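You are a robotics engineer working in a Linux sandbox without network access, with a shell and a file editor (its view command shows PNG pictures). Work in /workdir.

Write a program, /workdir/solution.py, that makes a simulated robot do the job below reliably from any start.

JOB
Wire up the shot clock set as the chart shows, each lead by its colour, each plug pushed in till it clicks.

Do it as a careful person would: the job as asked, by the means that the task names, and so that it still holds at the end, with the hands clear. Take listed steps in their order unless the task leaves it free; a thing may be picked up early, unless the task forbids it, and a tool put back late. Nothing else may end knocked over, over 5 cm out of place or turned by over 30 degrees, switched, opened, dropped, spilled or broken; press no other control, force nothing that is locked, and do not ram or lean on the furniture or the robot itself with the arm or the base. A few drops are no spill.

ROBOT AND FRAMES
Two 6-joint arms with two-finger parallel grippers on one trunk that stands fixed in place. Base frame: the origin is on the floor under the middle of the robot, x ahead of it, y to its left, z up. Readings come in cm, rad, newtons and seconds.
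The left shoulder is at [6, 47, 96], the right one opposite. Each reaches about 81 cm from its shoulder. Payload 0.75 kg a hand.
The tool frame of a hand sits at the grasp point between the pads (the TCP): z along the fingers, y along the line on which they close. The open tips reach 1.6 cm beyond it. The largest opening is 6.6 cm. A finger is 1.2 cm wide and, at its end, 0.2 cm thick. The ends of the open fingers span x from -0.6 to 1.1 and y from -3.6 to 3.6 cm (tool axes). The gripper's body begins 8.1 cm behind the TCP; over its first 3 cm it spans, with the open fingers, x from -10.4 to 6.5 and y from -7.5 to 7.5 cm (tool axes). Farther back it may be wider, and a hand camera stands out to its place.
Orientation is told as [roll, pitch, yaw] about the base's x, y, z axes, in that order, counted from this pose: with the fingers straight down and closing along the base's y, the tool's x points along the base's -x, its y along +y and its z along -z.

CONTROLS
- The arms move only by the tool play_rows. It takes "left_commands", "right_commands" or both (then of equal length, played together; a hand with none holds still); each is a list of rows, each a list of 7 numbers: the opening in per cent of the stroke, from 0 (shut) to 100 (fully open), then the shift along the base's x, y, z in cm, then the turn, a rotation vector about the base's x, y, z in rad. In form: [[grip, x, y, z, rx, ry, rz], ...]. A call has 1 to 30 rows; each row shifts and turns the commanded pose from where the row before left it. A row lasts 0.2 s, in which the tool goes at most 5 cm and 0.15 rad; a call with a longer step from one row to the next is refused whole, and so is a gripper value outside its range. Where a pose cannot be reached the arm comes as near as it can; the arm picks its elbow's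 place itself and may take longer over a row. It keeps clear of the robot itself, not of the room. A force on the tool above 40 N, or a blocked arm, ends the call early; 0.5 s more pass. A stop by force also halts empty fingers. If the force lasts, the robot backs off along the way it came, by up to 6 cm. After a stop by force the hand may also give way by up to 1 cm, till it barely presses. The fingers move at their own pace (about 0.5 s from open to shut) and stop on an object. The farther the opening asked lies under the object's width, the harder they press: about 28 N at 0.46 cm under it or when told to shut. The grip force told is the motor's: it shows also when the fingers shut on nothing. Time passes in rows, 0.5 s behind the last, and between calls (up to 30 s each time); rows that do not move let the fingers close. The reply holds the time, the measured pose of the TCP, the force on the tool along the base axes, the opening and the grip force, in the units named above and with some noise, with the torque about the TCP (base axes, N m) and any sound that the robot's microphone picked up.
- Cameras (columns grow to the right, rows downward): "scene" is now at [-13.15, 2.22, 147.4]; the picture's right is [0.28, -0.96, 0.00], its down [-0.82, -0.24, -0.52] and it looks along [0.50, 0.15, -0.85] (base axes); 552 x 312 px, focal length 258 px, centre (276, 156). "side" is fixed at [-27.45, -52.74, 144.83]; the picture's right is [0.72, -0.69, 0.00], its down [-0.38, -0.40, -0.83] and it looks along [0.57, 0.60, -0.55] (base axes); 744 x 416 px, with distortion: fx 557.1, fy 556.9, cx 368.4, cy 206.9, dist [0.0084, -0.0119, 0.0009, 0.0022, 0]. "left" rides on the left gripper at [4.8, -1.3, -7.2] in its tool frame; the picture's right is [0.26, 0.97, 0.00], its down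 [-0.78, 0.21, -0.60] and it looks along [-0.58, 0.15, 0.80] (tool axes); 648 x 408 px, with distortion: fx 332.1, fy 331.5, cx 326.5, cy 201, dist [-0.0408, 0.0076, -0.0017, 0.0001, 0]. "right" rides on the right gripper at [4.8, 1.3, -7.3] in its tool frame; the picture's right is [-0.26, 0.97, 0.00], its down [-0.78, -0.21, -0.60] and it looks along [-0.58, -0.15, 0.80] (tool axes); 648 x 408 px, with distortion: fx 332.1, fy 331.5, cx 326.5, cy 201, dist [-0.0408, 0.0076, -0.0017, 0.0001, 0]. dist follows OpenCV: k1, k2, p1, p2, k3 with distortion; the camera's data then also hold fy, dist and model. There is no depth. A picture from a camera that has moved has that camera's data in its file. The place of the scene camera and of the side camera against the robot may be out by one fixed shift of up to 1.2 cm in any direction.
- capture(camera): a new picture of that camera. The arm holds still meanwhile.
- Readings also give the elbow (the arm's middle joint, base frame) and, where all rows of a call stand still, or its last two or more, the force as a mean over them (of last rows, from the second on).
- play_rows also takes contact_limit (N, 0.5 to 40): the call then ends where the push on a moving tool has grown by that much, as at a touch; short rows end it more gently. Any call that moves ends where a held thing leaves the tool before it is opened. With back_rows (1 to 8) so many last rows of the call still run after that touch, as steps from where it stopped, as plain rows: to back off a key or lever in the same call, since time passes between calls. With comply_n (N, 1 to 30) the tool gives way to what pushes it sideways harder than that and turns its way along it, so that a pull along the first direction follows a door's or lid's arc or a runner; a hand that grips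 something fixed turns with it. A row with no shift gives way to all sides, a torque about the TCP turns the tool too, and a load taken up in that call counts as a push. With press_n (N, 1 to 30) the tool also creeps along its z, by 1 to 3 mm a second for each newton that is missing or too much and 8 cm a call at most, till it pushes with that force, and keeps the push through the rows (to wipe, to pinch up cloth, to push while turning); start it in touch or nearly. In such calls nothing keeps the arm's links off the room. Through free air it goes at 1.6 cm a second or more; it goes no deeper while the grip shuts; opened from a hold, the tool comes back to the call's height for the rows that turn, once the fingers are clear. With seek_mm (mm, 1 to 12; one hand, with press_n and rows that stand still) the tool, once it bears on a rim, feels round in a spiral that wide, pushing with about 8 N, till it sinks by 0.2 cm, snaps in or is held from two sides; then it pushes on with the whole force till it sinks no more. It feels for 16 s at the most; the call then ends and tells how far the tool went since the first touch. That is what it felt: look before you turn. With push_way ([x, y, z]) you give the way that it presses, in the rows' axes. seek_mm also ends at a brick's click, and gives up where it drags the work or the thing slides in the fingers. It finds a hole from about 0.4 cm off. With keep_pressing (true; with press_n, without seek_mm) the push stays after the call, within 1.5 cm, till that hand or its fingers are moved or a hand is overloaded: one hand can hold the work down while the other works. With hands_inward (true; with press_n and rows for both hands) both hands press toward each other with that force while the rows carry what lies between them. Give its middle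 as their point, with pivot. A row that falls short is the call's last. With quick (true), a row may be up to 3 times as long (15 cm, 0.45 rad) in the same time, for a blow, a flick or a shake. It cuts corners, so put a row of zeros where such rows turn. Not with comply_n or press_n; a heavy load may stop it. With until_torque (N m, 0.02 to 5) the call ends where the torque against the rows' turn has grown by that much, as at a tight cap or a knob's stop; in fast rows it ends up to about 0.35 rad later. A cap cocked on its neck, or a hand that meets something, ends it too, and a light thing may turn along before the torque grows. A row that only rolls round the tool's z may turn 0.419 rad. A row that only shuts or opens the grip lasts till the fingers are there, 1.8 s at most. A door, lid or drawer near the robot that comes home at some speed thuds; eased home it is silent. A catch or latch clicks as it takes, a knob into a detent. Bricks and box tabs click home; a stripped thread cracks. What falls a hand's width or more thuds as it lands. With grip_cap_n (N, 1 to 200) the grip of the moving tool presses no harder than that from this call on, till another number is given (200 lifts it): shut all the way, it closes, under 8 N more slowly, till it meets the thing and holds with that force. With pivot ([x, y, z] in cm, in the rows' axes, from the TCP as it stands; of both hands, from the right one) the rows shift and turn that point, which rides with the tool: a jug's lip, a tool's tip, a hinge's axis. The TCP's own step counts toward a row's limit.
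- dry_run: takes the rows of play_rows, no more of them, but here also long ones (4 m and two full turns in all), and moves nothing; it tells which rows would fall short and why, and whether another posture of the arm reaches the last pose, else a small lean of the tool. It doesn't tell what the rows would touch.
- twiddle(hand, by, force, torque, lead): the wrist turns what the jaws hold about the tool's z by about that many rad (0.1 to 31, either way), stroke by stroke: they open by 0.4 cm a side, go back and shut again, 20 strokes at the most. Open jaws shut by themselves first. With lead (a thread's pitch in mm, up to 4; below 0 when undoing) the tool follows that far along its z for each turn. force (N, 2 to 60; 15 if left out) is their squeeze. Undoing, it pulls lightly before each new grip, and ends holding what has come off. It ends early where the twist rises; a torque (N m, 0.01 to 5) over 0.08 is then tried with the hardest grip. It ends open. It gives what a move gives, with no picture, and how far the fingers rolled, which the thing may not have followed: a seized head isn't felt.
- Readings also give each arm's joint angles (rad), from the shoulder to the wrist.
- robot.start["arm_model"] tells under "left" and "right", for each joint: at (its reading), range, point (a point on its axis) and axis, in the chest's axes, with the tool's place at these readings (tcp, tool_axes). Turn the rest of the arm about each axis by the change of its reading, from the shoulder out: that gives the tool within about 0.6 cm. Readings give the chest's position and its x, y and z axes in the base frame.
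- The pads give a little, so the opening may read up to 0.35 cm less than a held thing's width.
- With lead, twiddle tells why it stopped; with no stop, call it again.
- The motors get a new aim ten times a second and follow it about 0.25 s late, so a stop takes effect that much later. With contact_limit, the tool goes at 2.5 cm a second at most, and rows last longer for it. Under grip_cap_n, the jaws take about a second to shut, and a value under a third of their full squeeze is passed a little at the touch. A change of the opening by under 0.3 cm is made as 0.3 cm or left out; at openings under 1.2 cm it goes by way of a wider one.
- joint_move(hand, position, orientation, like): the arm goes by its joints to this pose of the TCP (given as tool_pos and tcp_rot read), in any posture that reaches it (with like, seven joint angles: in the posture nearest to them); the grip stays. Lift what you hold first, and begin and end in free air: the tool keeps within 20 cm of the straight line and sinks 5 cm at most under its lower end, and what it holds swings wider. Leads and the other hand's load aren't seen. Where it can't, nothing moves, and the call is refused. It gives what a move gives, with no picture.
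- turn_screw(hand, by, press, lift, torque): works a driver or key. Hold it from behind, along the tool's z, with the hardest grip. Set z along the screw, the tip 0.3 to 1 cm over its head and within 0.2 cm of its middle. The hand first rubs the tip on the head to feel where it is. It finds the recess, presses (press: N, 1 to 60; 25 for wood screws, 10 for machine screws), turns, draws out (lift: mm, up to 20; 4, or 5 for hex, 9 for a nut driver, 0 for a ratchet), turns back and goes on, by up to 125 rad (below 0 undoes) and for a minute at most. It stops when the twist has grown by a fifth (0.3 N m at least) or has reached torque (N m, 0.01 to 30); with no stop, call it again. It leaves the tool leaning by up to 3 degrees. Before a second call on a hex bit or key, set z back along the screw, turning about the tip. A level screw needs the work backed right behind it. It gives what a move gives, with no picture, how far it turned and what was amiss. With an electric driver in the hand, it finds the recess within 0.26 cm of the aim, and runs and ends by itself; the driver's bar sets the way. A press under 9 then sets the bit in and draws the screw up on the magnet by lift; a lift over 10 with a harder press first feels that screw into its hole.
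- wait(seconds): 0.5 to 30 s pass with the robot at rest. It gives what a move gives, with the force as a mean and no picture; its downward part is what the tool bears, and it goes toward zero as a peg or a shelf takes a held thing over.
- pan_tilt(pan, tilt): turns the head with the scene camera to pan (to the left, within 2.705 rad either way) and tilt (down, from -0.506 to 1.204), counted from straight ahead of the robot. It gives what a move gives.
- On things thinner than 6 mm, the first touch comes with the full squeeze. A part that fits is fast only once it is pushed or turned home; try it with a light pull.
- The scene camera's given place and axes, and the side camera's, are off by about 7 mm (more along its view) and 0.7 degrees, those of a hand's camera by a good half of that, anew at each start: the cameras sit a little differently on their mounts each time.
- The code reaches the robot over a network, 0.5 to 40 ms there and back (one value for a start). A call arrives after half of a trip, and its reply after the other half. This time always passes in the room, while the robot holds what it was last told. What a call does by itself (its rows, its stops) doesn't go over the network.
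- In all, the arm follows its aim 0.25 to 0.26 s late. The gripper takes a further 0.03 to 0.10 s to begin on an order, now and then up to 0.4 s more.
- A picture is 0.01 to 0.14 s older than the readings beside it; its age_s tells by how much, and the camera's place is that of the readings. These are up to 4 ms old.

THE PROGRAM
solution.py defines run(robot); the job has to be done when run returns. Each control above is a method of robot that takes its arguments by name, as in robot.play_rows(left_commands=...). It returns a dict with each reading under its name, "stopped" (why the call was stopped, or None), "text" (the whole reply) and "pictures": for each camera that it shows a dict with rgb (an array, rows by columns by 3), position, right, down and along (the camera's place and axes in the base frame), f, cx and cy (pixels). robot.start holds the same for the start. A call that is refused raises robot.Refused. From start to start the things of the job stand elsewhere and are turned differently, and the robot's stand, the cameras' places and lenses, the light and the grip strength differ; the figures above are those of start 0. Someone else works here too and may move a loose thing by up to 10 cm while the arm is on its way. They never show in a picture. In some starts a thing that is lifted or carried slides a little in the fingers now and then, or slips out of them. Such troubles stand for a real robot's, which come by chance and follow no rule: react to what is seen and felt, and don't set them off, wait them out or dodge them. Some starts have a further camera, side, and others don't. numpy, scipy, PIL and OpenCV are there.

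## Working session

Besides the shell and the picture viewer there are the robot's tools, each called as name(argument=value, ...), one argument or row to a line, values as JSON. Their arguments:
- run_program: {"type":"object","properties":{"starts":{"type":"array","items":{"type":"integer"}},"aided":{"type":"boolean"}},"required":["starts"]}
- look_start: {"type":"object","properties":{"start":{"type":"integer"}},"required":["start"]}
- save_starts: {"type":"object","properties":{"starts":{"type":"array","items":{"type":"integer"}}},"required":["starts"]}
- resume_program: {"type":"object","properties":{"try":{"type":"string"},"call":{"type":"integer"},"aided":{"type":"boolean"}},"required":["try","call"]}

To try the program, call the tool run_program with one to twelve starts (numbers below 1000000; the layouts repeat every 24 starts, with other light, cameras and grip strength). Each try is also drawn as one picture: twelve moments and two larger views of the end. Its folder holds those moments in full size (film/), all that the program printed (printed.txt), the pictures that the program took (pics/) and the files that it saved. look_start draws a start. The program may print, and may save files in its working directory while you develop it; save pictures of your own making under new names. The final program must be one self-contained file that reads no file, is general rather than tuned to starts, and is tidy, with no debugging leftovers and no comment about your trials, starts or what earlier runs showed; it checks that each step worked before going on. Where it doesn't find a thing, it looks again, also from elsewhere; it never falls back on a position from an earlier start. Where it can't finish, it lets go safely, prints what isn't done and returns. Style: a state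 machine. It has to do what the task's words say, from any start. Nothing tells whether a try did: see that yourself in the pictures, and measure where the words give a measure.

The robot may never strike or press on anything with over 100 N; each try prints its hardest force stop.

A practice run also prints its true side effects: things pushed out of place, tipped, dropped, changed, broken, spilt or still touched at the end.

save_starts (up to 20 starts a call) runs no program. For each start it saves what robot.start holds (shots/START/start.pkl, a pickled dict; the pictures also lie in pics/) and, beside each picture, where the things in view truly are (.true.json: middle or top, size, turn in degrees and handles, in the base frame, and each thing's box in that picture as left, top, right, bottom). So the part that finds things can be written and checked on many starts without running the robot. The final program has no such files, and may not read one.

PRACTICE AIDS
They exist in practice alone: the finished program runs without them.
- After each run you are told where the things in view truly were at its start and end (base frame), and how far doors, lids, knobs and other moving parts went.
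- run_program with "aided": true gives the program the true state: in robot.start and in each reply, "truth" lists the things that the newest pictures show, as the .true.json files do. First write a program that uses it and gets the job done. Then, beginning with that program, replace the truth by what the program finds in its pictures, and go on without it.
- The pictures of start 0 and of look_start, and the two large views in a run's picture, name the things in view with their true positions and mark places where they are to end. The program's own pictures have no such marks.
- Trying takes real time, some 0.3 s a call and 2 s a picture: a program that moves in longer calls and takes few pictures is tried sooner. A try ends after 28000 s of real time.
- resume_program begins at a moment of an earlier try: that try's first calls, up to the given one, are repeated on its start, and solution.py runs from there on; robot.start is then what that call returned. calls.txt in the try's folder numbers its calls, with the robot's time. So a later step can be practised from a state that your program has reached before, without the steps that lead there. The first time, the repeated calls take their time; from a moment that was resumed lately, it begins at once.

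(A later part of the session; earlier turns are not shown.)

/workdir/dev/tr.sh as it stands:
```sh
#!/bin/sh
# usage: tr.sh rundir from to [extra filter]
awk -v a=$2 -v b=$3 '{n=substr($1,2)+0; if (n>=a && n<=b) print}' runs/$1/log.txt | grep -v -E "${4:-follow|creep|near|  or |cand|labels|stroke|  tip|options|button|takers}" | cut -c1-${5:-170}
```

```bash
cd /workdir && grep -n -E "SEARCH console SWITCH" runs/033_start144/log.txt | tr '\n' ' '; sh dev/tr.sh 033_start144 483 530 'follow|creep|near|  or |labels|stroke|  tip|button|takers|delay|CHOOSE|RECOVER|SCOUT|SEARCH|cand 0\.' 110 | head -44; cat dev/show.py
```

```text
59:#25 SEARCH console SWITCH right 132:#70 SEARCH console SWITCH right 177:#94 SEARCH console SWITCH right 232:#118 SEARCH console SWITCH right 999:#490 SEARCH console SWITCH left 1035:#500 SEARCH console SWITCH right 1062:#507 SEARCH console SWITCH right 1089:#514 SEARCH console SWITCH right 1115:#521 SEARCH console SWITCH right #483 HEARD snap
#484 RELEASE horn INPUT left
#489     depth seen [ 2.98 -0.06  0.04]
#492       cand 1.18 0 0.83 [37.46  7.47 73.7 ] [ 4.02  8.16 56.27]
#492       cand 1.15 1 0.81 [37.39  7.48 74.29] [ 0.4   2.48 57.07]
#492       cand 1.23 2 0.83 [37.3   7.32 74.2 ] [-1.38 17.07 55.21]
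#492       cand 1.23 3 0.72 [37.44  7.58 74.34] [ -0.56 -11.08  57.98]
#494       cand 1.36 0 0.82 [37.48  7.5  73.62] [-1.79  7.59 57.52]
#494       cand 1.38 1 0.84 [37.27  7.57 74.44] [-7.54  0.48 59.68]
#494       cand 1.38 2 0.83 [37.26  7.45 74.27] [-8.05 11.62 56.61]
#494       cand 1.38 3 0.83 [37.38  7.6  74.12] [-3.56 -4.15 61.04]
#494     options ('left', 6.27, [15.0, -12.0, 0.0, -1.1, 2.3], False) ('right', 1.72, [30.0, 0.0, 0.0, -1.1, 2
#497 GRASP console SWITCH right
#499 SETBACK the plug is no longer where it was seen
#500 MEM 225 real 1794 cpu 147 sim 870.4
#502       cand 1.06 0 0.74 [37.32  7.62 73.64] [ 3.4   6.09 58.69]
#502       cand 1.03 1 0.85 [37.05  7.7  74.64] [-6.86  1.46 60.72]
#502       cand 1.1 2 0.77 [37.15  7.62 74.21] [-5.06 11.85 57.28]
#502       cand 1.11 3 0.86 [37.21  7.77 74.24] [12.19 -7.12 62.75]
#502     options ('left', 9.46, [15.0, -12.0, 0.0, -1.1, 2.3], False) ('right', 5.12, [30.0, 0.0, 12.0, -1.1, 
#504 GRASP console SWITCH right
#506 SETBACK the plug is no longer where it was seen
#509       cand 1.09 0 0.82 [37.38  7.61 73.58] [13.38  9.58 56.73]
#509       cand 1.06 1 0.85 [37.1   7.68 74.47] [-4.47  1.06 60.25]
#509       cand 1.14 2 0.8 [37.12  7.57 74.3 ] [-5.77 12.36 55.86]
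#509       cand 1.12 3 0.85 [37.18  7.73 74.44] [20.11 -8.17 61.59]
#509     options ('left', 12.52, [15.0, -12.0, 0.0, -1.1, 2.3], False) ('right', 8.1, [30.0, 0.0, 0.0, -1.9, 1
#511 GRASP console SWITCH right
#513 SETBACK the plug is no longer where it was seen
#516       cand 1.1 0 0.83 [37.32  7.59 73.62] [11.57  8.9  56.81]
#516       cand 1.06 1 0.84 [37.07  7.69 74.58] [-4.42 -2.09 59.94]
#516       cand 1.13 2 0.77 [37.07  7.57 74.33] [-4.23 12.38 55.77]
#516       cand 1.15 3 0.82 [37.16  7.72 74.37] [17.16 -7.44 61.35]
#516     options ('left', 15.49, [15.0, -12.0, 0.0, -1.1, 2.3], False) ('right', 11.65, [30.0, 0.0, 0.0, -1.9,
#518 GRASP console SWITCH right
#520 SETBACK the plug is no longer where it was seen
#523       cand 1.12 0 0.77 [37.35  7.65 73.58] [ 5.73  7.74 58.08]
#523       cand 1.07 1 0.85 [37.02  7.72 74.68] [-6.36 -1.44 61.4 ]
#523       cand 1.15 2 0.86 [37.08  7.59 74.29] [-5.11 11.58 57.57]
#523       cand 1.16 3 0.86 [37.11  7.78 74.51] [16.29 -9.73 63.52]
#523     options ('left', 15.65, [15.0, -12.0, 0.0, -1.1, 2.3], False) ('right', 11.47, [30.0, 0.0, 0.0, -1.1,
#525 GRASP console SWITCH right
#527 SETBACK the plug is no longer where it was seen
#528 INSPECT console SWITCH right
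import sys,pickle,cv2,numpy as np
# usage: show.py rundir cols scale [x0,y0,x1,y1] call numbers or ranges a-b (all captures in it)
d,cols,sc=sys.argv[1],int(sys.argv[2]),float(sys.argv[3]); a=sys.argv[4:]; box=None
if ',' in a[0]: box=list(map(int,a.pop(0).split(',')))
from replay import read
st,calls,_=read(d); ims=[]
for t in a:
    lo,hi=(map(int,t.split('-')) if '-' in t else (int(t),int(t)))
    for k in range(lo,min(hi,len(calls))+1):
        if calls[k-1][0]!='capture': continue
        for c,p in calls[k-1][2]['pictures'].items():
            im=cv2.imdecode(p['rgb'],1)[...,::-1]
            if c in('left','right'): im=im[::-1,::-1]
            im=cv2.resize(np.ascontiguousarray(im),(648,408))
            if box: im=im[box[1]:box[3],box[0]:box[2]]
            im=cv2.resize(im,None,fx=sc,fy=sc,interpolation=cv2.INTER_CUBIC if sc>1 else cv2.INTER_AREA)
            cv2.putText(im,'%d %s'%(k,c),(5,15),0,0.5,(0,255,255),1); ims.append(im)
while len(ims)%cols: ims.append(ims[0]*0)
cv2.imwrite('/workdir/dev/a.png',np.vstack([np.hstack(ims[j:j+cols]) for j in range(0,len(ims),cols)]))
```

```bash
cd /workdir && ls && wc -l src/* && cat src/70_job.py
```

```text
__pycache__
dev
old
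pics
runs
shots
solution.py
src
start0
  138 src/10_geometry.py
  137 src/20_camera.py
  219 src/30_face.py
  203 src/40_plug.py
  216 src/50_arm.py
  253 src/60_room.py
  544 src/70_job.py
 1710 total
# ---------------------------------------------------------------------------- the job

class State(Enum):
    LOCATE = auto()  # find the set with the head camera
    SURVEY = auto()  # calibrate the arms on the labels
    CHOOSE = auto()  # take the next socket
    SEARCH = auto()  # find a plug of its colour and a grip for it
    SCOUT = auto()  # look at where the plug is to go
    GRASP = auto()
    STAGE = auto()  # lay the plug down for the other hand or a better grip
    CARRY = auto()
    DOCK = auto()  # bring the tip into the socket
    SEAT = auto()  # push and twist till it clicks
    RELEASE = auto()
    REGRIP = auto()  # take hold again of a plug that is not home
    RECOVER = auto()
    INSPECT = auto()
    FINISH = auto()
    DONE = auto()


class Job:
    """The state machine. Each state is the method of its name, which returns the next state."""

    TRIES = 9
    HEAD_TURNS = [(0.1, 0.85), (0.4, 0.8), (-0.2, 0.75), (0.25, 0.6)]
    SURVEY_VIEWS = {  # (y on the set, distance, yaw, tilt)
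        "left": [(29, 31, 0, 5), (16, 21, 15, 25), (3, 26, -15, 10), (31, 21, 0, 25)],
        "right": [(-16, 31, 0, 5), (-7, 21, 0, 25), (-2, 26, 25, 10), (-27, 21, 0, 25)]}
    DOCK_OFFSETS = [(0, 0), (0, -0.18), (0, 0.18), (0.18, 0), (-0.18, 0), (0, -0.34), (0, 0.34)]
    FIRMEST = {"horn": 11.5, "clock": 10.5, "console": 14.0, "arrow": 11.5}  # N; a device slides under more

    def __init__(self, robot):
        self.robot = robot
        self.calibration = Survey()
        self.planner = Planner(self.calibration)
        self.arms = [Arm(robot, side, self.calibration) for side in ("left", "right")]
        self.arm = self.arms[0]  # the one at work; the other is parked
        self.seated, self.tries, self.pushes = set(), Counter(), Counter()  # by socket
        self.snags = Counter()  # by colour
        self.surveys = self.inspections = 0
        self.last_seen = {}  # colour: where a plug of it lay
        self.letdowns = []  # poses at which a close look found no plug
        self.penalties = 0.0  # for each style of grip, after grips like it have failed
        self.socket = self.plan = self.costs = self.taker = self.best_hold = None
        self.trouble = None  # the state in which the last setback came, and that setback
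        self.hold = None  # the held plug's pose in the tool frame
        self.roll, self.offset = 0.0, (0, 0)

    def run(self):
        state = State.LOCATE
        while state is not State.DONE:
            dbg(state.name, self.socket, self.arm.side)
            try:
                state = getattr(self, state.name.lower())()
            except (Setback, self.robot.Refused, ValueError, cv2.error) as setback:  # the last two: a fit broke down
                print(f"{state.name.lower()}, {self.socket or 'the set'}: {setback}")
                dbg('SETBACK', setback)
                if state in (State.RECOVER, State.FINISH):
                    state = State.CHOOSE if state is State.RECOVER else State.DONE
                else:
                    state, self.trouble = State.RECOVER, (state, setback)
        undone = [f"{socket} ({colour})" for socket, colour in WIRING.items() if socket not in self.seated]
        print("Not done: " + ", ".join(undone) if undone else "All plugs are home.")

    # ------------------------------------------------------------------------ moving and looking

    @property
    def colour(self):
        return WIRING[self.socket]

    def park(self, arm):
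        joints = arm.chain.posture(pose((30, arm.chain.points[0, 1], 104), FINGERS_DOWN))
        if np.abs(joints - arm.joints).max() > 0.1:
            arm.follow(self.planner.route(arm, joints, self.hold if arm is self.arm else None), 4.0)

    def travel(self, arm, joints):
        """Takes an arm to a posture, after the other one has made room."""
        for other in self.arms:
            if other is not arm:
                self.park(other)
        self.arm = arm
        if np.abs(joints - arm.joints).max() > 0.02:
            arm.follow(self.planner.route(arm, joints, self.hold), 4.0 if self.hold is None else 2.5)

    def look_at(self, point, distance, yaw, tilt, arms=None):
        """A view of a point, taken with the open hand that gets it most easily."""
        options = [(*self.planner.vantage(arm, point, distance, yaw, tilt), arm) for arm in arms or self.arms]
        cost, joints, arm = min(options, key=lambda option: option[0] + (option[2] is not self.arm))
        if cost == np.inf:
            return None
        arm.grip = 100.0
        self.travel(arm, joints)
        return arm.look()

    def look_down(self, point, yaw=0, arms=None):
        view = self.look_at((*point[:2], TABLE_Z), 30, yaw, -27, arms)
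        if view is not None:
            self.planner.note(view)
            self.planner.overviews.append(view)
            for colour in set(WIRING.values()) - set(self.last_seen):
                for plug in self.lying(view, colour):
                    self.last_seen[colour] = plug[:3, 3]
        return view

    def lying(self, view, colour):
        """The plugs that a view shows, with their boots, in front of the set; the hand switch's button is none."""
        sight, button = Sight(view, view.pose, colour, view.hidden), self.planner.button
        plugs = []
        for plug in find_lying(sight):
            middle = apply(plug, (-1.5, 0, 0))
            x, y, _ = apply(inverse(self.calibration.frame()), middle)
            at_button = button is not None and np.linalg.norm((middle - button)[:2]) < 2
            if -45 < x < 6 and abs(y) < 62 and sight.boot(plug) > 0.08 and not at_button:
                plugs.append(plug)
        return plugs

    def read_labels(self, view, widely=False):
        """Learns from the labels in a view, and counts the marks that it saw by socket."""
        hidden = view.fingers.copy()
        plugs = [self.calibration.socket(name) for name in self.planner.plugged]
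        if self.hold is not None:
            plugs.append(self.arm.tool @ self.hold)
        hidden |= view.outline([apply(plug, PARTS[part]) for plug in plugs for part in ("barrel", "boot")], grow=2)
        if self.hold is not None:
            hidden |= view.outline([apply(plugs[-1], PARTS["pin"])], grow=1)
        seen = self.calibration.observe(self.arm, view, hidden, widely)
        dbg('    labels', dict(seen), self.calibration.state[:3], np.degrees(self.calibration.state[3:6]), np.degrees(self.arm.offsets).round(1), self.calibration.state[18:].reshape(4, 3)[:, :2].ravel())
        return seen

    def doubt_device(self, spread):
        self.calibration.doubt(Survey.SHIFTS[device_of(self.socket)], (spread, spread / 2, spread / 10))

    def find_device(self, view, doubt):
        """Whether the view shows where the socket's device is, which may have moved by about so much."""
        self.doubt_device(doubt)
        for widely in (False, True):
            seen = self.read_labels(view, widely)
            if sum(count for socket, count in seen.items() if device_of(socket) == device_of(self.socket)) > 1:
                return True
        return False

    def check_hold(self, view):
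        """Finds out how the plug sits in the fingers."""
        if self.arm.opening < 0.9:
            self.hold = None
            raise Setback("the plug has slipped out")
        sight = Sight(view, self.arm.mount, self.colour, view.near_finger)
        hold = find_near(sight, self.hold, SLIPS, HELD_SPREAD)
        if hold is None:
            raise Setback("the plug is not seen in the fingers")
        self.hold = hold
        dbg('    hold', apply(GRIPS[0] @ hold, [3, 0, 0]), _eul(GRIPS[0] @ hold), self.arm.opening)

    def well_held(self):
        """Whether the pads have the plug by its barrel, and not at their very ends."""
        along = (PINCH[0] - self.hold[0, 3]) / self.hold[0, 0]
        return -2.75 < along < -0.8 and -0.3 < apply(self.hold, (along, 0, 0))[2] < 1.6

    def depth_seen(self, view):
        """How deep the view shows a plug in the socket, or None."""
        socket = self.calibration.socket(self.socket)
        plug = find_near(Sight(view, view.pose, self.colour, view.fingers), socket, DEPTHS, PLUGGED_SPREAD)
        dbg('    depth seen', None if plug is None else apply(inverse(socket) @ plug, (PIN_LENGTH, 0, 0)))
        return None if plug is None else apply(inverse(socket) @ plug, (PIN_LENGTH, 0, 0))[0]

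    def examine(self):
        """How deep a plug is in the socket, or None if the views that show the socket show no plug."""
        shown = False
        for yaw, tilt, doubt in ((0, 15, 0.1), (30, 20, 0.3), (-30, 20, 0.6), (0, 35, 1.0)):
            view = self.look_at(apply(self.calibration.socket(self.socket), (-1, 0, 0)), 17, yaw, tilt)
            if view is not None and self.find_device(view, 0.1 if shown else doubt):
                shown, depth = True, self.depth_seen(view)
                if depth is not None:
                    return depth
        if not shown:
            raise Setback("the socket is not seen")
        return None

    def at_depth(self, depth, twist=0.0):
        return plugging(self.calibration.socket(self.socket), self.hold, depth, self.roll + twist, self.offset)

    def depth(self):
        """How deep the held plug's tip is in the socket, as far as the arm can tell."""
        dbg('      tip', apply(inverse(self.calibration.socket(self.socket)) @ self.arm.tool @ self.hold, (PIN_LENGTH, 0, 0)) + (PIN_LENGTH - 3, 0, 0), _truth(self))
        return apply(inverse(self.calibration.socket(self.socket)) @ self.arm.tool @ self.hold, (PIN_LENGTH, 0, 0))[0]

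    def strokes(self, depths, twists):
        """The path on which the held plug goes evenly from one depth to another while it turns through the twists."""
        twists = np.hstack([twists[0], *(np.linspace(a, b, 2 + abs(b - a) // 7)[1:] for a, b in zip(twists, twists[1:]))])
        return np.array([self.arm.reach(self.at_depth(*step)) for step in zip(np.linspace(*depths, len(twists)), twists)])

    def push(self, advance, twists, force):
        """Turns the plug through the twists while pushing it. Gives its depth after that."""
        depth = self.depth()
        self.arm.drive(self.strokes((depth, depth + advance), twists), 1.0, force * self.calibration.socket(self.socket)[:3, 0])
        dbg('    stroke', round(float(force), 1), twists)
        return self.depth()

    def let_go(self, distance):
        """Opens the fingers and draws them back."""
        self.hold = None
        self.arm.set_opening(3.0)
        self.arm.glide(backed(self.arm.tool, distance))

    def put_back(self):
        """Takes the held plug down to where it lay, or else straight down."""
        arm = self.arm
        try:
            if np.linalg.norm(arm.tool[:3, 3] - self.plan.tool[:3, 3]) > 8:
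                self.travel(arm, arm.posture(backed(self.plan.tool, 5)))
            arm.glide(shifted(self.plan.tool, (0, 0, 0.7)))
        except Setback:
            with suppress(Setback):
                arm.follow(self.planner.lowering(arm, self.hold))

    def close_on(self, tool):
        """Brings the open fingers down round a plug and shuts them."""
        arm, nudge = self.arm, self.arm.give(self.arm.joints, 4 * tool[:3, 2])

        def short(joints):
            return -apply(inverse(tool), arm.place(joints)[:3, 3])[2]

        slack = 0.55 + short(arm.joints) - short(arm.joints + nudge)
        for distance in (1.6, 0.9, 0.4, 0.0):
            arm.creep(backed(tool, distance))
            if short(arm.joints) > distance + slack:
                raise Hindrance("something is in the way of the fingers")
        for opening in (arm.opening, 1.7):  # a joint may stick, or a leaning hand's lower finger stand on the table
            if short(arm.joints) > 0.25:
                arm.set_opening(opening)
                arm.steer([arm.aim + nudge], 0.6)
                dbg('    nudged', opening, short(arm.joints))
        if short(arm.joints) > 0.6:
            raise Hindrance("something is in the way of the fingers")
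        arm.set_opening(0)
        dbg('    closed', arm.opening)
        if not 1.15 < arm.opening < 1.55:
            raise Setback(f"the fingers closed on {arm.opening} cm, not on the plug")

    def sight_plug(self, plug):
        """A close look at a lying plug that was seen before, and its pose in that."""
        view = self.arm.look()
        self.planner.note(view)
        elsewhere = ~view.outline([apply(plug, box_corners((-7, -3, -1), (5, 3, 1)))])
        sight = Sight(view, view.pose, self.colour, view.fingers | elsewhere)
        for other in find_lying(sight):
            if is_near(plug, other, 2.0):
                return sight, other
        self.penalties += 0.5 * kinship(self.plan.style)
        self.letdowns.append(plug)
        raise Setback("the plug is no longer where it was seen")

    def choose_taker(self):
        """Settles the costs of plugging in at this socket by arm and tilt, and the best arm and hold for it."""
        self.costs = costs = {(arm, tilt): self.planner.twist(arm, self.socket, inverse(grip_pose(tilt)))[0] + TILTS[tilt]
                              for arm, tilt in product(self.arms, TILTS)}
        dbg('    takers', {(arm.side, tilt): round(float(cost), 2) for (arm, tilt), cost in costs.items() if cost < np.inf})
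        if min(costs.values()) == np.inf:
            raise Setback("no arm reaches the socket")
        self.taker, tilt = min(costs, key=costs.get)
        self.best_hold = inverse(grip_pose(tilt))

    # ------------------------------------------------------------------------ the states

    def locate(self):
        self.surveys += 1
        self.calibration.trusted = False
        for arm in self.arms:
            self.park(arm)
        for pan, tilt in self.HEAD_TURNS:
            self.robot.pan_tilt(pan=pan, tilt=tilt)
            place = find_horn(View(self.robot.capture(camera="scene")["pictures"]["scene"]))
            if place is not None:
                self.calibration.restart(place)
                return State.SURVEY
        raise Setback("the set is not in sight")

    def survey(self):
        for arm in self.arms:
            for y in (34, 20, 44):
                view = self.look_down(apply(self.calibration.frame(), (-20, y * np.sign(arm.chain.points[0, 1]), 0)), arms=[arm])
                mount = view and fit_mount([view], arm.opening, arm.nominal_mount)
                if mount is not None:
                    arm.mount = mount
                    break
            good = 0
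            for y, *way in self.SURVEY_VIEWS[arm.side]:
                view = self.look_at(apply(self.calibration.frame(), (0, y, LABEL_Z)), *way, arms=[arm])
                good += view is not None and self.read_labels(view, widely=True).total() > 0
            if good < 2:
                raise Setback(f"the {arm.side} camera does not find the labels")
        self.planner.overviews.clear()
        self.calibration.trusted = True
        return State.CHOOSE

    def choose(self):
        if not self.calibration.trusted:
            return State.LOCATE if self.surveys < 5 else State.FINISH
        due = [socket for socket, colour in WIRING.items()
               if socket not in self.seated and self.tries[socket] < self.TRIES and self.snags[colour] < 3]
        if not due:
            return State.INSPECT if self.inspections < 3 else State.FINISH
        socket = min(due, key=lambda name: self.tries[name] // 4)
        if socket != self.socket:
            self.socket, self.penalties = socket, 0.0
        self.tries[socket] += 1
        return State.REGRIP if socket in self.planner.plugged else State.SEARCH

    def search(self):
        self.choose_taker()
        frame = self.calibration.frame()
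        start = self.last_seen.get(self.colour, self.calibration.socket(self.socket)[:3, 3])
        stations = [apply(frame, (-17, y, 0)) for y in range(-42, 55, 12)]
        stations.sort(key=lambda station: abs(station[1] - start[1]))
        looks = [(start - (3, 0, 0), 0)] * (self.colour in self.last_seen) + [(station, 0) for station in stations]
        looks += [(station + (x, 6, 0), yaw) for station in stations for x, yaw in ((7, 30), (-7, -30))]
        loose = sum(colour == self.colour and socket not in self.planner.plugged for socket, colour in WIRING.items())
        options, patience = [], 3
        for point, yaw in looks:
            view = self.look_down(point, yaw)
            for plug in self.lying(view, self.colour) if view else []:
                doubt = 3 * sum(is_near(plug, other, 1.0) for other in self.letdowns)
                options += [self.planner.grasp(arm, plug, view, self.costs, self.penalties + doubt) for arm in self.arms]
                dbg('    options', *[(g.arm.side, round(float(g.cost), 2), STYLES[g.style].tolist(), bool(g.direct)) for g in options[-2:] if g.cost < np.inf])
                self.last_seen[self.colour] = plug[:3, 3]
            plugs = np.array([grasp.plug for grasp in options])
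            if any(grasp.cost < np.inf for grasp in options):
                patience -= 1
                if loose == 1 or np.ptp(plugs[:, :3, 3], axis=0).max() > 1.5 or not patience:
                    self.plan = min(options, key=lambda grasp: grasp.cost + (loose > 1) * self.planner.delay(grasp.plug, plugs))
                    return State.SCOUT
        self.tries[self.socket] += 2
        raise Setback(f"no {self.colour} plug is found that can be gripped")

    def scout(self):
        arm = self.plan.arm
        if not self.plan.direct:
            tool = self.planner.spot(arm, inverse(grip_pose(STYLES[self.plan.style, 0])), self.taker, self.best_hold, self.socket)
            self.look_down(tool[:3, 3], arms=[arm])
            return State.GRASP
        for distance, tilt, doubt in ((19, 25, 0.05), (21, 10, 0.5), (28, 5, 3.0)):
            view = self.look_at(apply(self.calibration.socket(self.socket), (0, 0, -1)), distance, 0, tilt, [arm])
            self.doubt_device(doubt)
            if view and self.read_labels(view, widely=doubt > 0.1)[self.socket] >= 3:
                return State.GRASP
        self.calibration.trusted = False
        raise Setback("the socket is not where it was")

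    def grasp(self):
        arm = self.plan.arm
        arm.grip = 100 * 3.0 / arm.STROKE
        for loyalty in (0.8, np.inf):  # the close view may call for a grip at other angles, once
            self.travel(arm, arm.posture(backed(self.plan.tool, 7)))
            far, plug = self.sight_plug(self.plan.plug)
            alike = np.all(STYLES[:, :3] == STYLES[self.plan.style, :3], axis=1)
            self.plan = self.planner.grasp(arm, plug, far.view, self.costs, self.penalties + np.where(alike, 0, loyalty))
            dbg('    replan', round(float(self.plan.cost), 2), STYLES[self.plan.style].tolist(), bool(self.plan.direct))
            if self.plan.cost == np.inf:
                raise Setback("there is no room to grip the plug")
            if alike[self.plan.style]:
                break
        plan = self.plan
        tilt, _, _, along, opening = STYLES[plan.style]
        self.penalties += 2.5 * kinship(plan.style)
        arm.glide(backed(plan.tool, 3.4))
        arm.creep(backed(plan.tool, 2.5), gain=1.0)
        view = arm.look()
        near = Sight(view, view.pose, self.colour, view.fingers)
        plan.plug = fit_plug([far, near], plan.plug, LYING_SPREAD)[0]
        dbg('    plug', plan.plug[:3, 3], _eul(plan.plug))
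        if fit_plug([near], plan.plug, LYING_SPREAD / 4, rough=False)[1] < 0.5:
            raise Setback("the plug is no longer where it was seen")
        self.last_seen[self.colour] = plan.plug[:3, 3]
        arm.grip = 100 * opening / arm.STROKE
        self.close_on(plan.tool)
        self.hold = inverse(grip_pose(tilt, along=along))
        arm.glide(backed(arm.tool, 7), 1.5)
        self.check_hold(arm.look())
        return State.CARRY if plan.direct else State.STAGE

    def stage(self):
        arm = self.arm
        tool = self.planner.spot(arm, self.hold, self.taker, self.best_hold, self.socket)
        plug = tool @ squared(self.hold)
        self.travel(arm, arm.posture(backed(tool, 7)))
        with suppress(Setback):
            self.check_hold(arm.look())
        if self.hold is None:
            raise Setback("the plug has slipped out")
        tool = plug @ inverse(squared(self.hold))
        arm.glide(shifted(tool, (0, 0, 1.8)))
        for height in (1.0, 0.45, 0.1):
            arm.creep(shifted(tool, (0, 0, height)))
        self.let_go(7)
        self.last_seen[self.colour], self.penalties = plug[:3, 3], 0.0
        return State.CHOOSE

    def carry(self):
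        arm = self.arm
        cost, self.roll = self.planner.twist(arm, self.socket, self.hold)
        dbg('    twist', round(cost, 2), self.roll)
        if cost == np.inf or not self.well_held():
            return State.STAGE
        self.offset = (0, 0)
        self.travel(arm, arm.posture(self.at_depth(-5)))
        view = arm.look()
        self.check_hold(view)
        self.read_labels(view)
        cost, self.roll = self.planner.twist(arm, self.socket, self.hold)
        if cost == np.inf or not self.well_held():
            return State.STAGE
        arm.glide(self.at_depth(-4.5, TWIST))
        for twists, gain in (((TWIST, -TWIST), 0.8), ((-TWIST, 0), 0.5)):  # learns the joints' bias for the twisting
            arm.follow(self.strokes((-4.5, -4.5), twists), 1.0, gain)
        return State.DOCK

    def dock(self):
        arm = self.arm
        for self.offset in self.DOCK_OFFSETS:
            arm.follow(self.strokes((self.depth(), -3.0), (0, 0)), 1.5, gain=0.0)
            for depth in (-2.5, -2.0, -1.5, -1.0, -0.65, -0.4):
                arm.creep(self.at_depth(depth))
                if depth in (-2.0, -1.0):
                    view = arm.look()
                    self.check_hold(view)
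                    self.read_labels(view)
            if not self.well_held():
                raise Setback("the plug has slid in the fingers")
            lead, way = arm.aim - arm.wanted + 0.5 * (arm.wanted - arm.joints), self.calibration.socket(self.socket)[:3, 0]
            for force in (0, 0, 1.5, 3, 4.5, 6, 7, 7):
                joints = arm.reach(shifted(self.at_depth(self.depth() + (0.2 if force else 0.35)), (0, 0, 0.03)))
                arm.steer([joints + lead + arm.give(joints, force * way)], 0.6)
                if self.depth() > 0.75:
                    self.planner.plugged.add(self.socket)
                    return State.SEAT
            print(f"dock, {self.socket}: the tip missed the hole")
        raise Setback("the tip does not find the hole")

    def seat(self):
        """Twisting eases the plug in under a push that is too light to slide the device."""
        arm, firmest = self.arm, self.FIRMEST[device_of(self.socket)]
        self.pushes[self.socket] += 1
        arm.clicked, force = False, 3.0
        depths = [self.push(0.3, (0, TWIST), force)]
        while not arm.clicked and depths[-1] < PIN_LENGTH + 1.0 and len(depths) < 30:
            loose = depths[-1] < 1.6
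            depths.append(self.push(0.45 if loose else 0.22, (TWIST, -TWIST, TWIST), force))
            lacking = (0.4 if loose else 0.2) - (depths[-1] - depths[-2])
            force = np.clip(force + (5 if loose else 10) * lacking, -2, firmest)
            if len(depths) % 7 == 0 and not arm.clicked:
                self.check_hold(arm.look())
                depths = list(np.add(depths, self.depth() - depths[-1]))
                if not self.well_held() or (force == firmest and depths[-1] - depths[-5] < 0.08):
                    break
        depth = self.push(0.1, (TWIST, -TWIST, 0) if arm.clicked else (TWIST, 0), force - 1)
        if arm.clicked:
            self.seated.add(self.socket)
        self.calibration.state[Survey.SHIFTS[device_of(self.socket)]][0] += max(depth - PIN_LENGTH - 0.15, 0)
        return State.RELEASE

    def release(self):
        self.arm.relax()
        self.let_go(5)
        self.arm.set_opening(self.arm.STROKE)
        view = self.arm.look()
        depth = self.depth_seen(view) if self.find_device(view, 0.4) else None
        self.arm.glide(backed(self.arm.tool, 3))
        self.judge(depth or self.examine())
        return State.CHOOSE

    def judge(self, depth):
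        """Books what is known of the socket, given how deep its plug is seen to be."""
        if depth is None:
            self.seated.discard(self.socket)
            self.planner.plugged.discard(self.socket)
        elif depth < PIN_LENGTH - 0.45:
            self.seated.discard(self.socket)
        elif depth > PIN_LENGTH - 0.2 and self.pushes[self.socket] > 1:
            self.seated.add(self.socket)

    def regrip(self):
        self.choose_taker()
        arm = self.taker
        self.roll, self.offset = self.planner.twist(arm, self.socket, self.best_hold)[1], (0, 0)
        depth = self.examine()
        if depth is None:
            self.judge(depth)
            return State.SEARCH

        def tool():
            return plugging(self.calibration.socket(self.socket), self.best_hold, depth, self.roll)

        arm.grip = 100 * 3.0 / arm.STROKE
        self.travel(arm, arm.posture(backed(tool(), 6)))
        arm.glide(backed(tool(), 3.4))
        arm.creep(backed(tool(), 2.5), gain=1.0)
        view = arm.look()
        self.read_labels(view)
        depth = self.depth_seen(view) or depth
        self.close_on(tool())
        self.hold = self.best_hold
        self.check_hold(arm.look())
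        return State.SEAT

    def recover(self):
        """Gets the hand empty and out into free air."""
        arm, (state, setback) = self.arm, self.trouble
        with suppress(Setback):
            arm.relax()
        if self.hold is not None and arm.opening < 0.9:
            self.last_seen[self.colour] = arm.tool[:3, 3]
        elif self.hold is not None and self.socket not in self.planner.plugged:
            if state is State.DOCK:
                with suppress(Setback):
                    arm.glide(arm.tool @ self.hold @ pose((-4, 0, 0)) @ inverse(self.hold))
            elif isinstance(setback, Hindrance):
                self.snags[self.colour] += 1
            if state is State.DOCK or not (state is State.STAGE or isinstance(setback, Hindrance)):
                return State.STAGE
            self.put_back()
        self.hold = None
        if arm.opening < 2.0:
            arm.set_opening(2.4)
        if arm.tool[2, 3] < SOCKET_Z + 3:
            arm.glide(backed(arm.tool, 6))
        return State.CHOOSE

    def inspect(self):
        self.inspections += 1
        before = set(self.seated)
        for self.socket in sorted(before, key=lambda name: -SOCKETS[name][0]):
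            with suppress(Setback):
                self.judge(self.examine())
        return State.FINISH if self.seated == before else State.CHOOSE

    def finish(self):
        for arm in sorted(self.arms, key=lambda arm: arm is not self.arm):
            self.park(arm)
        return State.DONE


def run(robot):
    Job(robot).run()
```

```bash
cd /workdir && cat src/40_plug.py
```

```text
# ---------------------------------------------------------------------------- plugs in the picture

def ramp(values, zero, one):
    return np.clip((values - zero) / (one - zero), 0, 1)


def closed(image, size):
    """The image with its dark gaps of less than that size filled in."""
    return cv2.morphologyEx(image, cv2.MORPH_CLOSE, cv2.getStructuringElement(cv2.MORPH_ELLIPSE, (size, size)))


def colour_score(rgb, colour):
    """About 1 where a pixel has a lead's colour, about 0 on wood and on dark things."""
    red, green, blue = np.moveaxis(cv2.GaussianBlur(rgb, (0, 0), 0.7), -1, 0)
    if colour == "red":
        return ramp((red - np.maximum(green, blue)) / (red + 12), 0.28, 0.48)
    if colour == "blue":
        return ramp((blue - red) / (blue + 15), 0.16, 0.38)
    if colour == "yellow":
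        depth = (np.minimum(green, red) - blue) / (green + 10)
        matt = ramp(depth, 0.41, 0.6) * ramp(green / (red + 1), 0.55, 0.7)
        glossy = ramp(depth, 0.2, 0.3) * ramp((green - blue) / (np.abs(red - blue) + 1), 0.74, 0.84)
        return np.maximum(matt, np.minimum(glossy, closed(matt, 21)))
    least, most = np.minimum(np.minimum(red, green), blue), np.maximum(np.maximum(red, green), blue)
    return ramp(least / max(np.percentile(green, 97), 100), 0.45, 0.75) * ramp((most - least) / (most + 10), 0.33, 0.2)


def lathe(profile, sides):
    angles = (np.arange(sides) + 0.5) * 2 * np.pi / sides
    return np.array([(x, radius * np.cos(a), radius * np.sin(a)) for x, radius in profile for a in angles])


PARTS = {"pin": lathe(PIN, 16), "barrel": lathe(BARREL, 8), "boot": lathe(BOOT, 12), "cable": lathe(CABLE, 12)}
# Places in a plug's picture, as (weight of its colour, weight of darkness, places along it, places across it).
PROBES = [(1.0, 0.0, np.linspace(-2.2, -0.25, 5), (-0.5, 0, 0.5)),
          (-0.4, 0.0, (-2.5, -1.5, -0.5), (-1.15, 1.15)),
          (-0.5, 0.0, (1.2, 1.7, 2.2, 2.7), (0,)),
          (-0.3, 0.4, (-3.25, -3.45, -3.65), (-0.15, 0.15)),
          (0.3, 0.0, (-4.3, -4.7), (0,))]
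RESTS = [(0.7, 0), (1.7, 0), (1.6, 18), (1.1, -12)]  # how a plug may lie: the height of its middle, and its pitch
BOOT_MIDDLE = (-3.5, 0, 0)
LYING_SPREAD = np.array([0.5, 0.5, 0.4, 0.4, 0.09, 0.15])
HELD_SPREAD = np.array([0.25, 0.06, 0.25, 0.4, 0.1, 0.03])
PLUGGED_SPREAD = np.array([0.3, 0.05, 0.03, 0.4, 0.03, 0.03])
SLIPS = np.array([pose((x - 2, 0, z), heading(0, pitch)) @ pose((2, 0, 0))
                  for x, z, pitch in product(np.arange(-12, 13) / 10, np.arange(-10, 11) / 10, range(-24, 25, 4))])
DEPTHS = np.array([pose((x, 0, 0)) for x in np.arange(-2.5, 0.4, 0.05)])


class Sight:
    """A view made ready for finding plugs of one colour; camera is its pose in the frame of the plugs."""

    def __init__(self, view, camera, colour, hidden):
        self.view, self.camera, self.hidden = view, camera, hidden.astype(np.uint8)
        self.colour = colour_score(view.rgb, colour)
        self.dark = ramp(cv2.GaussianBlur(view.rgb.max(2), (0, 0), 0.7), 90, 20)
        self.plain = cv2.GaussianBlur(np.sqrt(view.rgb + 4), (0, 0), 0.7) / 2

    def project(self, points):
        return self.view.project(points, self.camera)

    def shows(self, pixels):
        return self.view.holds(pixels) & (sample(self.hidden, pixels) == 0)

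    def contour(self, plug):
        """The outline of each part of a plug, as its points, their pixels and the outward normals there."""
        eye, covered, result = apply(inverse(plug), self.camera[:3, 3])[0], [], {}
        for name in sorted(PARTS, key=lambda name: max(PARTS[name][:, 0].min() - eye, eye - PARTS[name][:, 0].max())):
            corners = PARTS[name]
            flat = self.project(apply(plug, corners)).astype(np.float32)
            order = cv2.convexHull(flat, returnPoints=False)[:, 0]
            points, normals = [], []
            for a, b in zip(order, np.roll(order, -1)):
                count = max(1, round(np.linalg.norm(flat[b] - flat[a]) / 2))
                points += [corners[a] + (corners[b] - corners[a]) * (i + 0.5) / count for i in range(count)]
                normals += [unit(flat[b] - flat[a])[::-1] * (1, -1)] * count
            points, normals = np.array(points), np.array(normals)
            pixels = self.project(apply(plug, points))
            outer = points[:, 0] > CABLE[0][0] - 0.01
            outer &= [all(cv2.pointPolygonTest(hull, pixel, True) < -1.5 for hull in covered) for pixel in map(tuple, pixels)]
            if outer.any():
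                result[name] = points[outer], pixels[outer], normals[outer]
            covered.append(flat[order])
        return result

    def likeness(self, origins, axes):
        """How well the colours suit a plug at each origin that points along its axis."""
        scores = np.dstack([self.colour, self.dark]) * (1 - self.hidden[..., None])
        sides = unit(np.cross(axes, origins - self.camera[:3, 3]))
        merit = 0
        for *weights, alongs, acrosses in PROBES:
            along, across = np.array(list(product(alongs, acrosses))).T[..., None]
            points = origins[:, None] + along * axes[:, None] + across * sides[:, None]
            pixels = self.project(points)
            merit = merit + (sample(scores, pixels) * self.view.holds(pixels)[..., None]).mean(1) @ weights
        return merit

    def boot(self, plug):
        """How clearly the black boot shows behind the barrel."""
        pixels = self.project(apply(plug, [(x, 0, 0) for x in np.linspace(-3.9, -3.2, 8)]))[None]
        return np.sort(sample(self.dark * (1 - self.colour), pixels) * self.shows(pixels))[0, -3:].mean()

    def sharpness(self, guess, plugs):
        """How much of the outline lies on edges, for each of many poses near the guess."""
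        points, _, normals = (np.vstack(column)[::2] for column in zip(*self.contour(guess).values()))
        pixels = self.project(apply(plugs, points))
        change = sample(self.plain, pixels + 2 * normals) - sample(self.plain, pixels - 2 * normals)
        shown = self.shows(pixels)
        return (np.tanh(np.linalg.norm(change, axis=2)) * shown).sum(1) / (shown.sum(1) + 5)


def fit_plug(sights, guess, spread, rough=True):
    """Fits the plug's outline to the sights. spread tells how far off the guess may be, in its own axes.

    Gives the pose, and the share of the outline behind the pin that was found there.
    """
    def placed(step):
        return guess @ pose(step[:3], turn(step[3:] * (0, 1, 1)) @ turn(step[3:] * (1, 0, 0)))

    step = np.zeros(6)
    for reach in (8, 5, 3, 2, 2) if rough else (3, 3, 2, 2):
        pairs = []
        for sight in sights:
            images = {"barrel": sight.colour, "boot": 2 * sight.dark} if reach > 3 else dict.fromkeys(PARTS, sight.plain)
            for name, (points, pixels, normals) in sight.contour(placed(step)).items():
                shown = sight.shows(pixels[None])[0]
                if name in images and shown.any():
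                    edges, found = find_edges(images[name], pixels[shown], normals[shown], reach, 0.2)
                    pairs.append((name, sight, points[shown], normals[shown], edges, found))

        def misses(change, without=None):
            frame = placed(change)
            return np.concatenate([[]] + [((sight.project(apply(frame, points)) - edges) * normals).sum(1)[found]
                                          for name, sight, points, normals, edges, found in pairs if name != without])

        step = least_squares(lambda change: np.r_[soften(misses(change) * 4 / reach, 1.0) / 2, change / spread], step).x
    expected = sum(len(points) for name, _, points, *_ in pairs if name != "pin")
    return placed(step), np.sum(np.abs(misses(step, "pin")) < 1) / max(expected, 20)


def is_near(plug, other, distance):
    """Whether both ends of two barrels are that near each other."""
    ends = [(0, 0, 0), (-3, 0, 0)]
    return np.abs(apply(inverse(plug) @ other, ends) - ends).max() < distance


def find_lying(sight):
    """The poses of the plugs that lie on the table."""
    view = sight.view
    stripe = 0.5 * view.focal[0] / (view.pose[2, 3] - TABLE_Z)  # the width of a barrel's gloss
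    sight.colour = closed(sight.colour, 2 * round(stripe / 2) + 1)
    thickness = cv2.distanceTransform((sight.colour > 0.5) & (1 - sight.hidden), cv2.DIST_L2, 5)
    rows, columns = np.nonzero(thickness > 2.5)
    if not len(rows):
        return []
    pixels = np.c_[columns, rows]
    places = view.at_height(pixels, BOARD_Z)
    depth = (places - view.pose[:3, 3]) @ view.pose[:3, 2]
    radius = thickness[rows, columns] * depth / view.focal[0]
    thick = np.flatnonzero((radius > 0.4) & (radius < 1.5) & (depth < 50))
    chosen = thick[np.unique(np.round(5 * places[thick]), axis=0, return_index=True)[1][:3000]]
    if not len(chosen):
        return []
    places, middles = places[chosen], [view.at_height(pixels[chosen], TABLE_Z + height) for height, _ in RESTS]
    ways = np.array([[heading(yaw, pitch) for yaw in range(0, 360, 8)] for _, pitch in RESTS])
    merit = np.array([[sight.likeness(points + 1.5 * axis, axis[None]) for axis in axes]
                      for points, axes in zip(middles, ways[..., 0])])
    plugs = []
    while merit.max() > 0.85:
        _, way, place = np.unravel_index(merit.argmax(), merit.shape)
        here = (np.abs((places - places[place]) @ ways[0, way]) < (2.2, 1.0, 9)).all(1)
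        plug, least = None, 0.6
        for rest, (_, pitch) in enumerate(RESTS):
            local = merit[rest] * here
            way, place = np.unravel_index(local.argmax(), local.shape)
            if local.max() > 0.85 and least < 0.9:
                fit, share = fit_plug([sight], pose(middles[rest][place], ways[rest, way]) @ pose((1.5, 0, 0)), LYING_SPREAD)
                dbg('      cand', round(local.max(), 2), rest, round(share, 2), fit[:3, 3], _eul(fit))
                if share > least + 0.1 * (pitch != 0):
                    plug, least = fit, share + 0.02
        if plug is not None and all(np.linalg.norm(apply(plug - other, BOOT_MIDDLE)) > 0.9 for other in plugs):
            plugs.append(plug)
        merit[..., here] = 0
    return plugs


def find_near(sight, guess, steps, spread):
    """The pose of a plug that is at the guess or about one of the steps from it, or None."""
    plugs = guess @ steps
    likeness = sight.likeness(plugs[:, :3, 3], plugs[:, :3, 0])
    merit = np.hstack([sight.sharpness(guess, some) for some in np.array_split(plugs, 8)]) + 0.25 * likeness
    ends = apply(steps, [(2, 0, 0), (-4, 0, 0)])
    best, best_share = fit_plug([sight], guess, spread, rough=False)
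    best_share += 0.05
    dbg('      near', round(likeness.max(), 2), apply(inverse(guess), best[:3, 3]), round(best_share, 2))
    for _ in range(8):
        index = merit.argmax()
        plug, share = fit_plug([sight], plugs[index], spread, rough=False)
        if share > best_share:
            dbg('        or', round(merit[index], 2), apply(inverse(guess), plug[:3, 3]), round(share, 2))
            best, best_share = plug, share
        merit[np.abs(ends - ends[index]).max((1, 2)) < 0.25] = 0
    return best if likeness.max() > 0.3 and best_share > 0.55 else None
```

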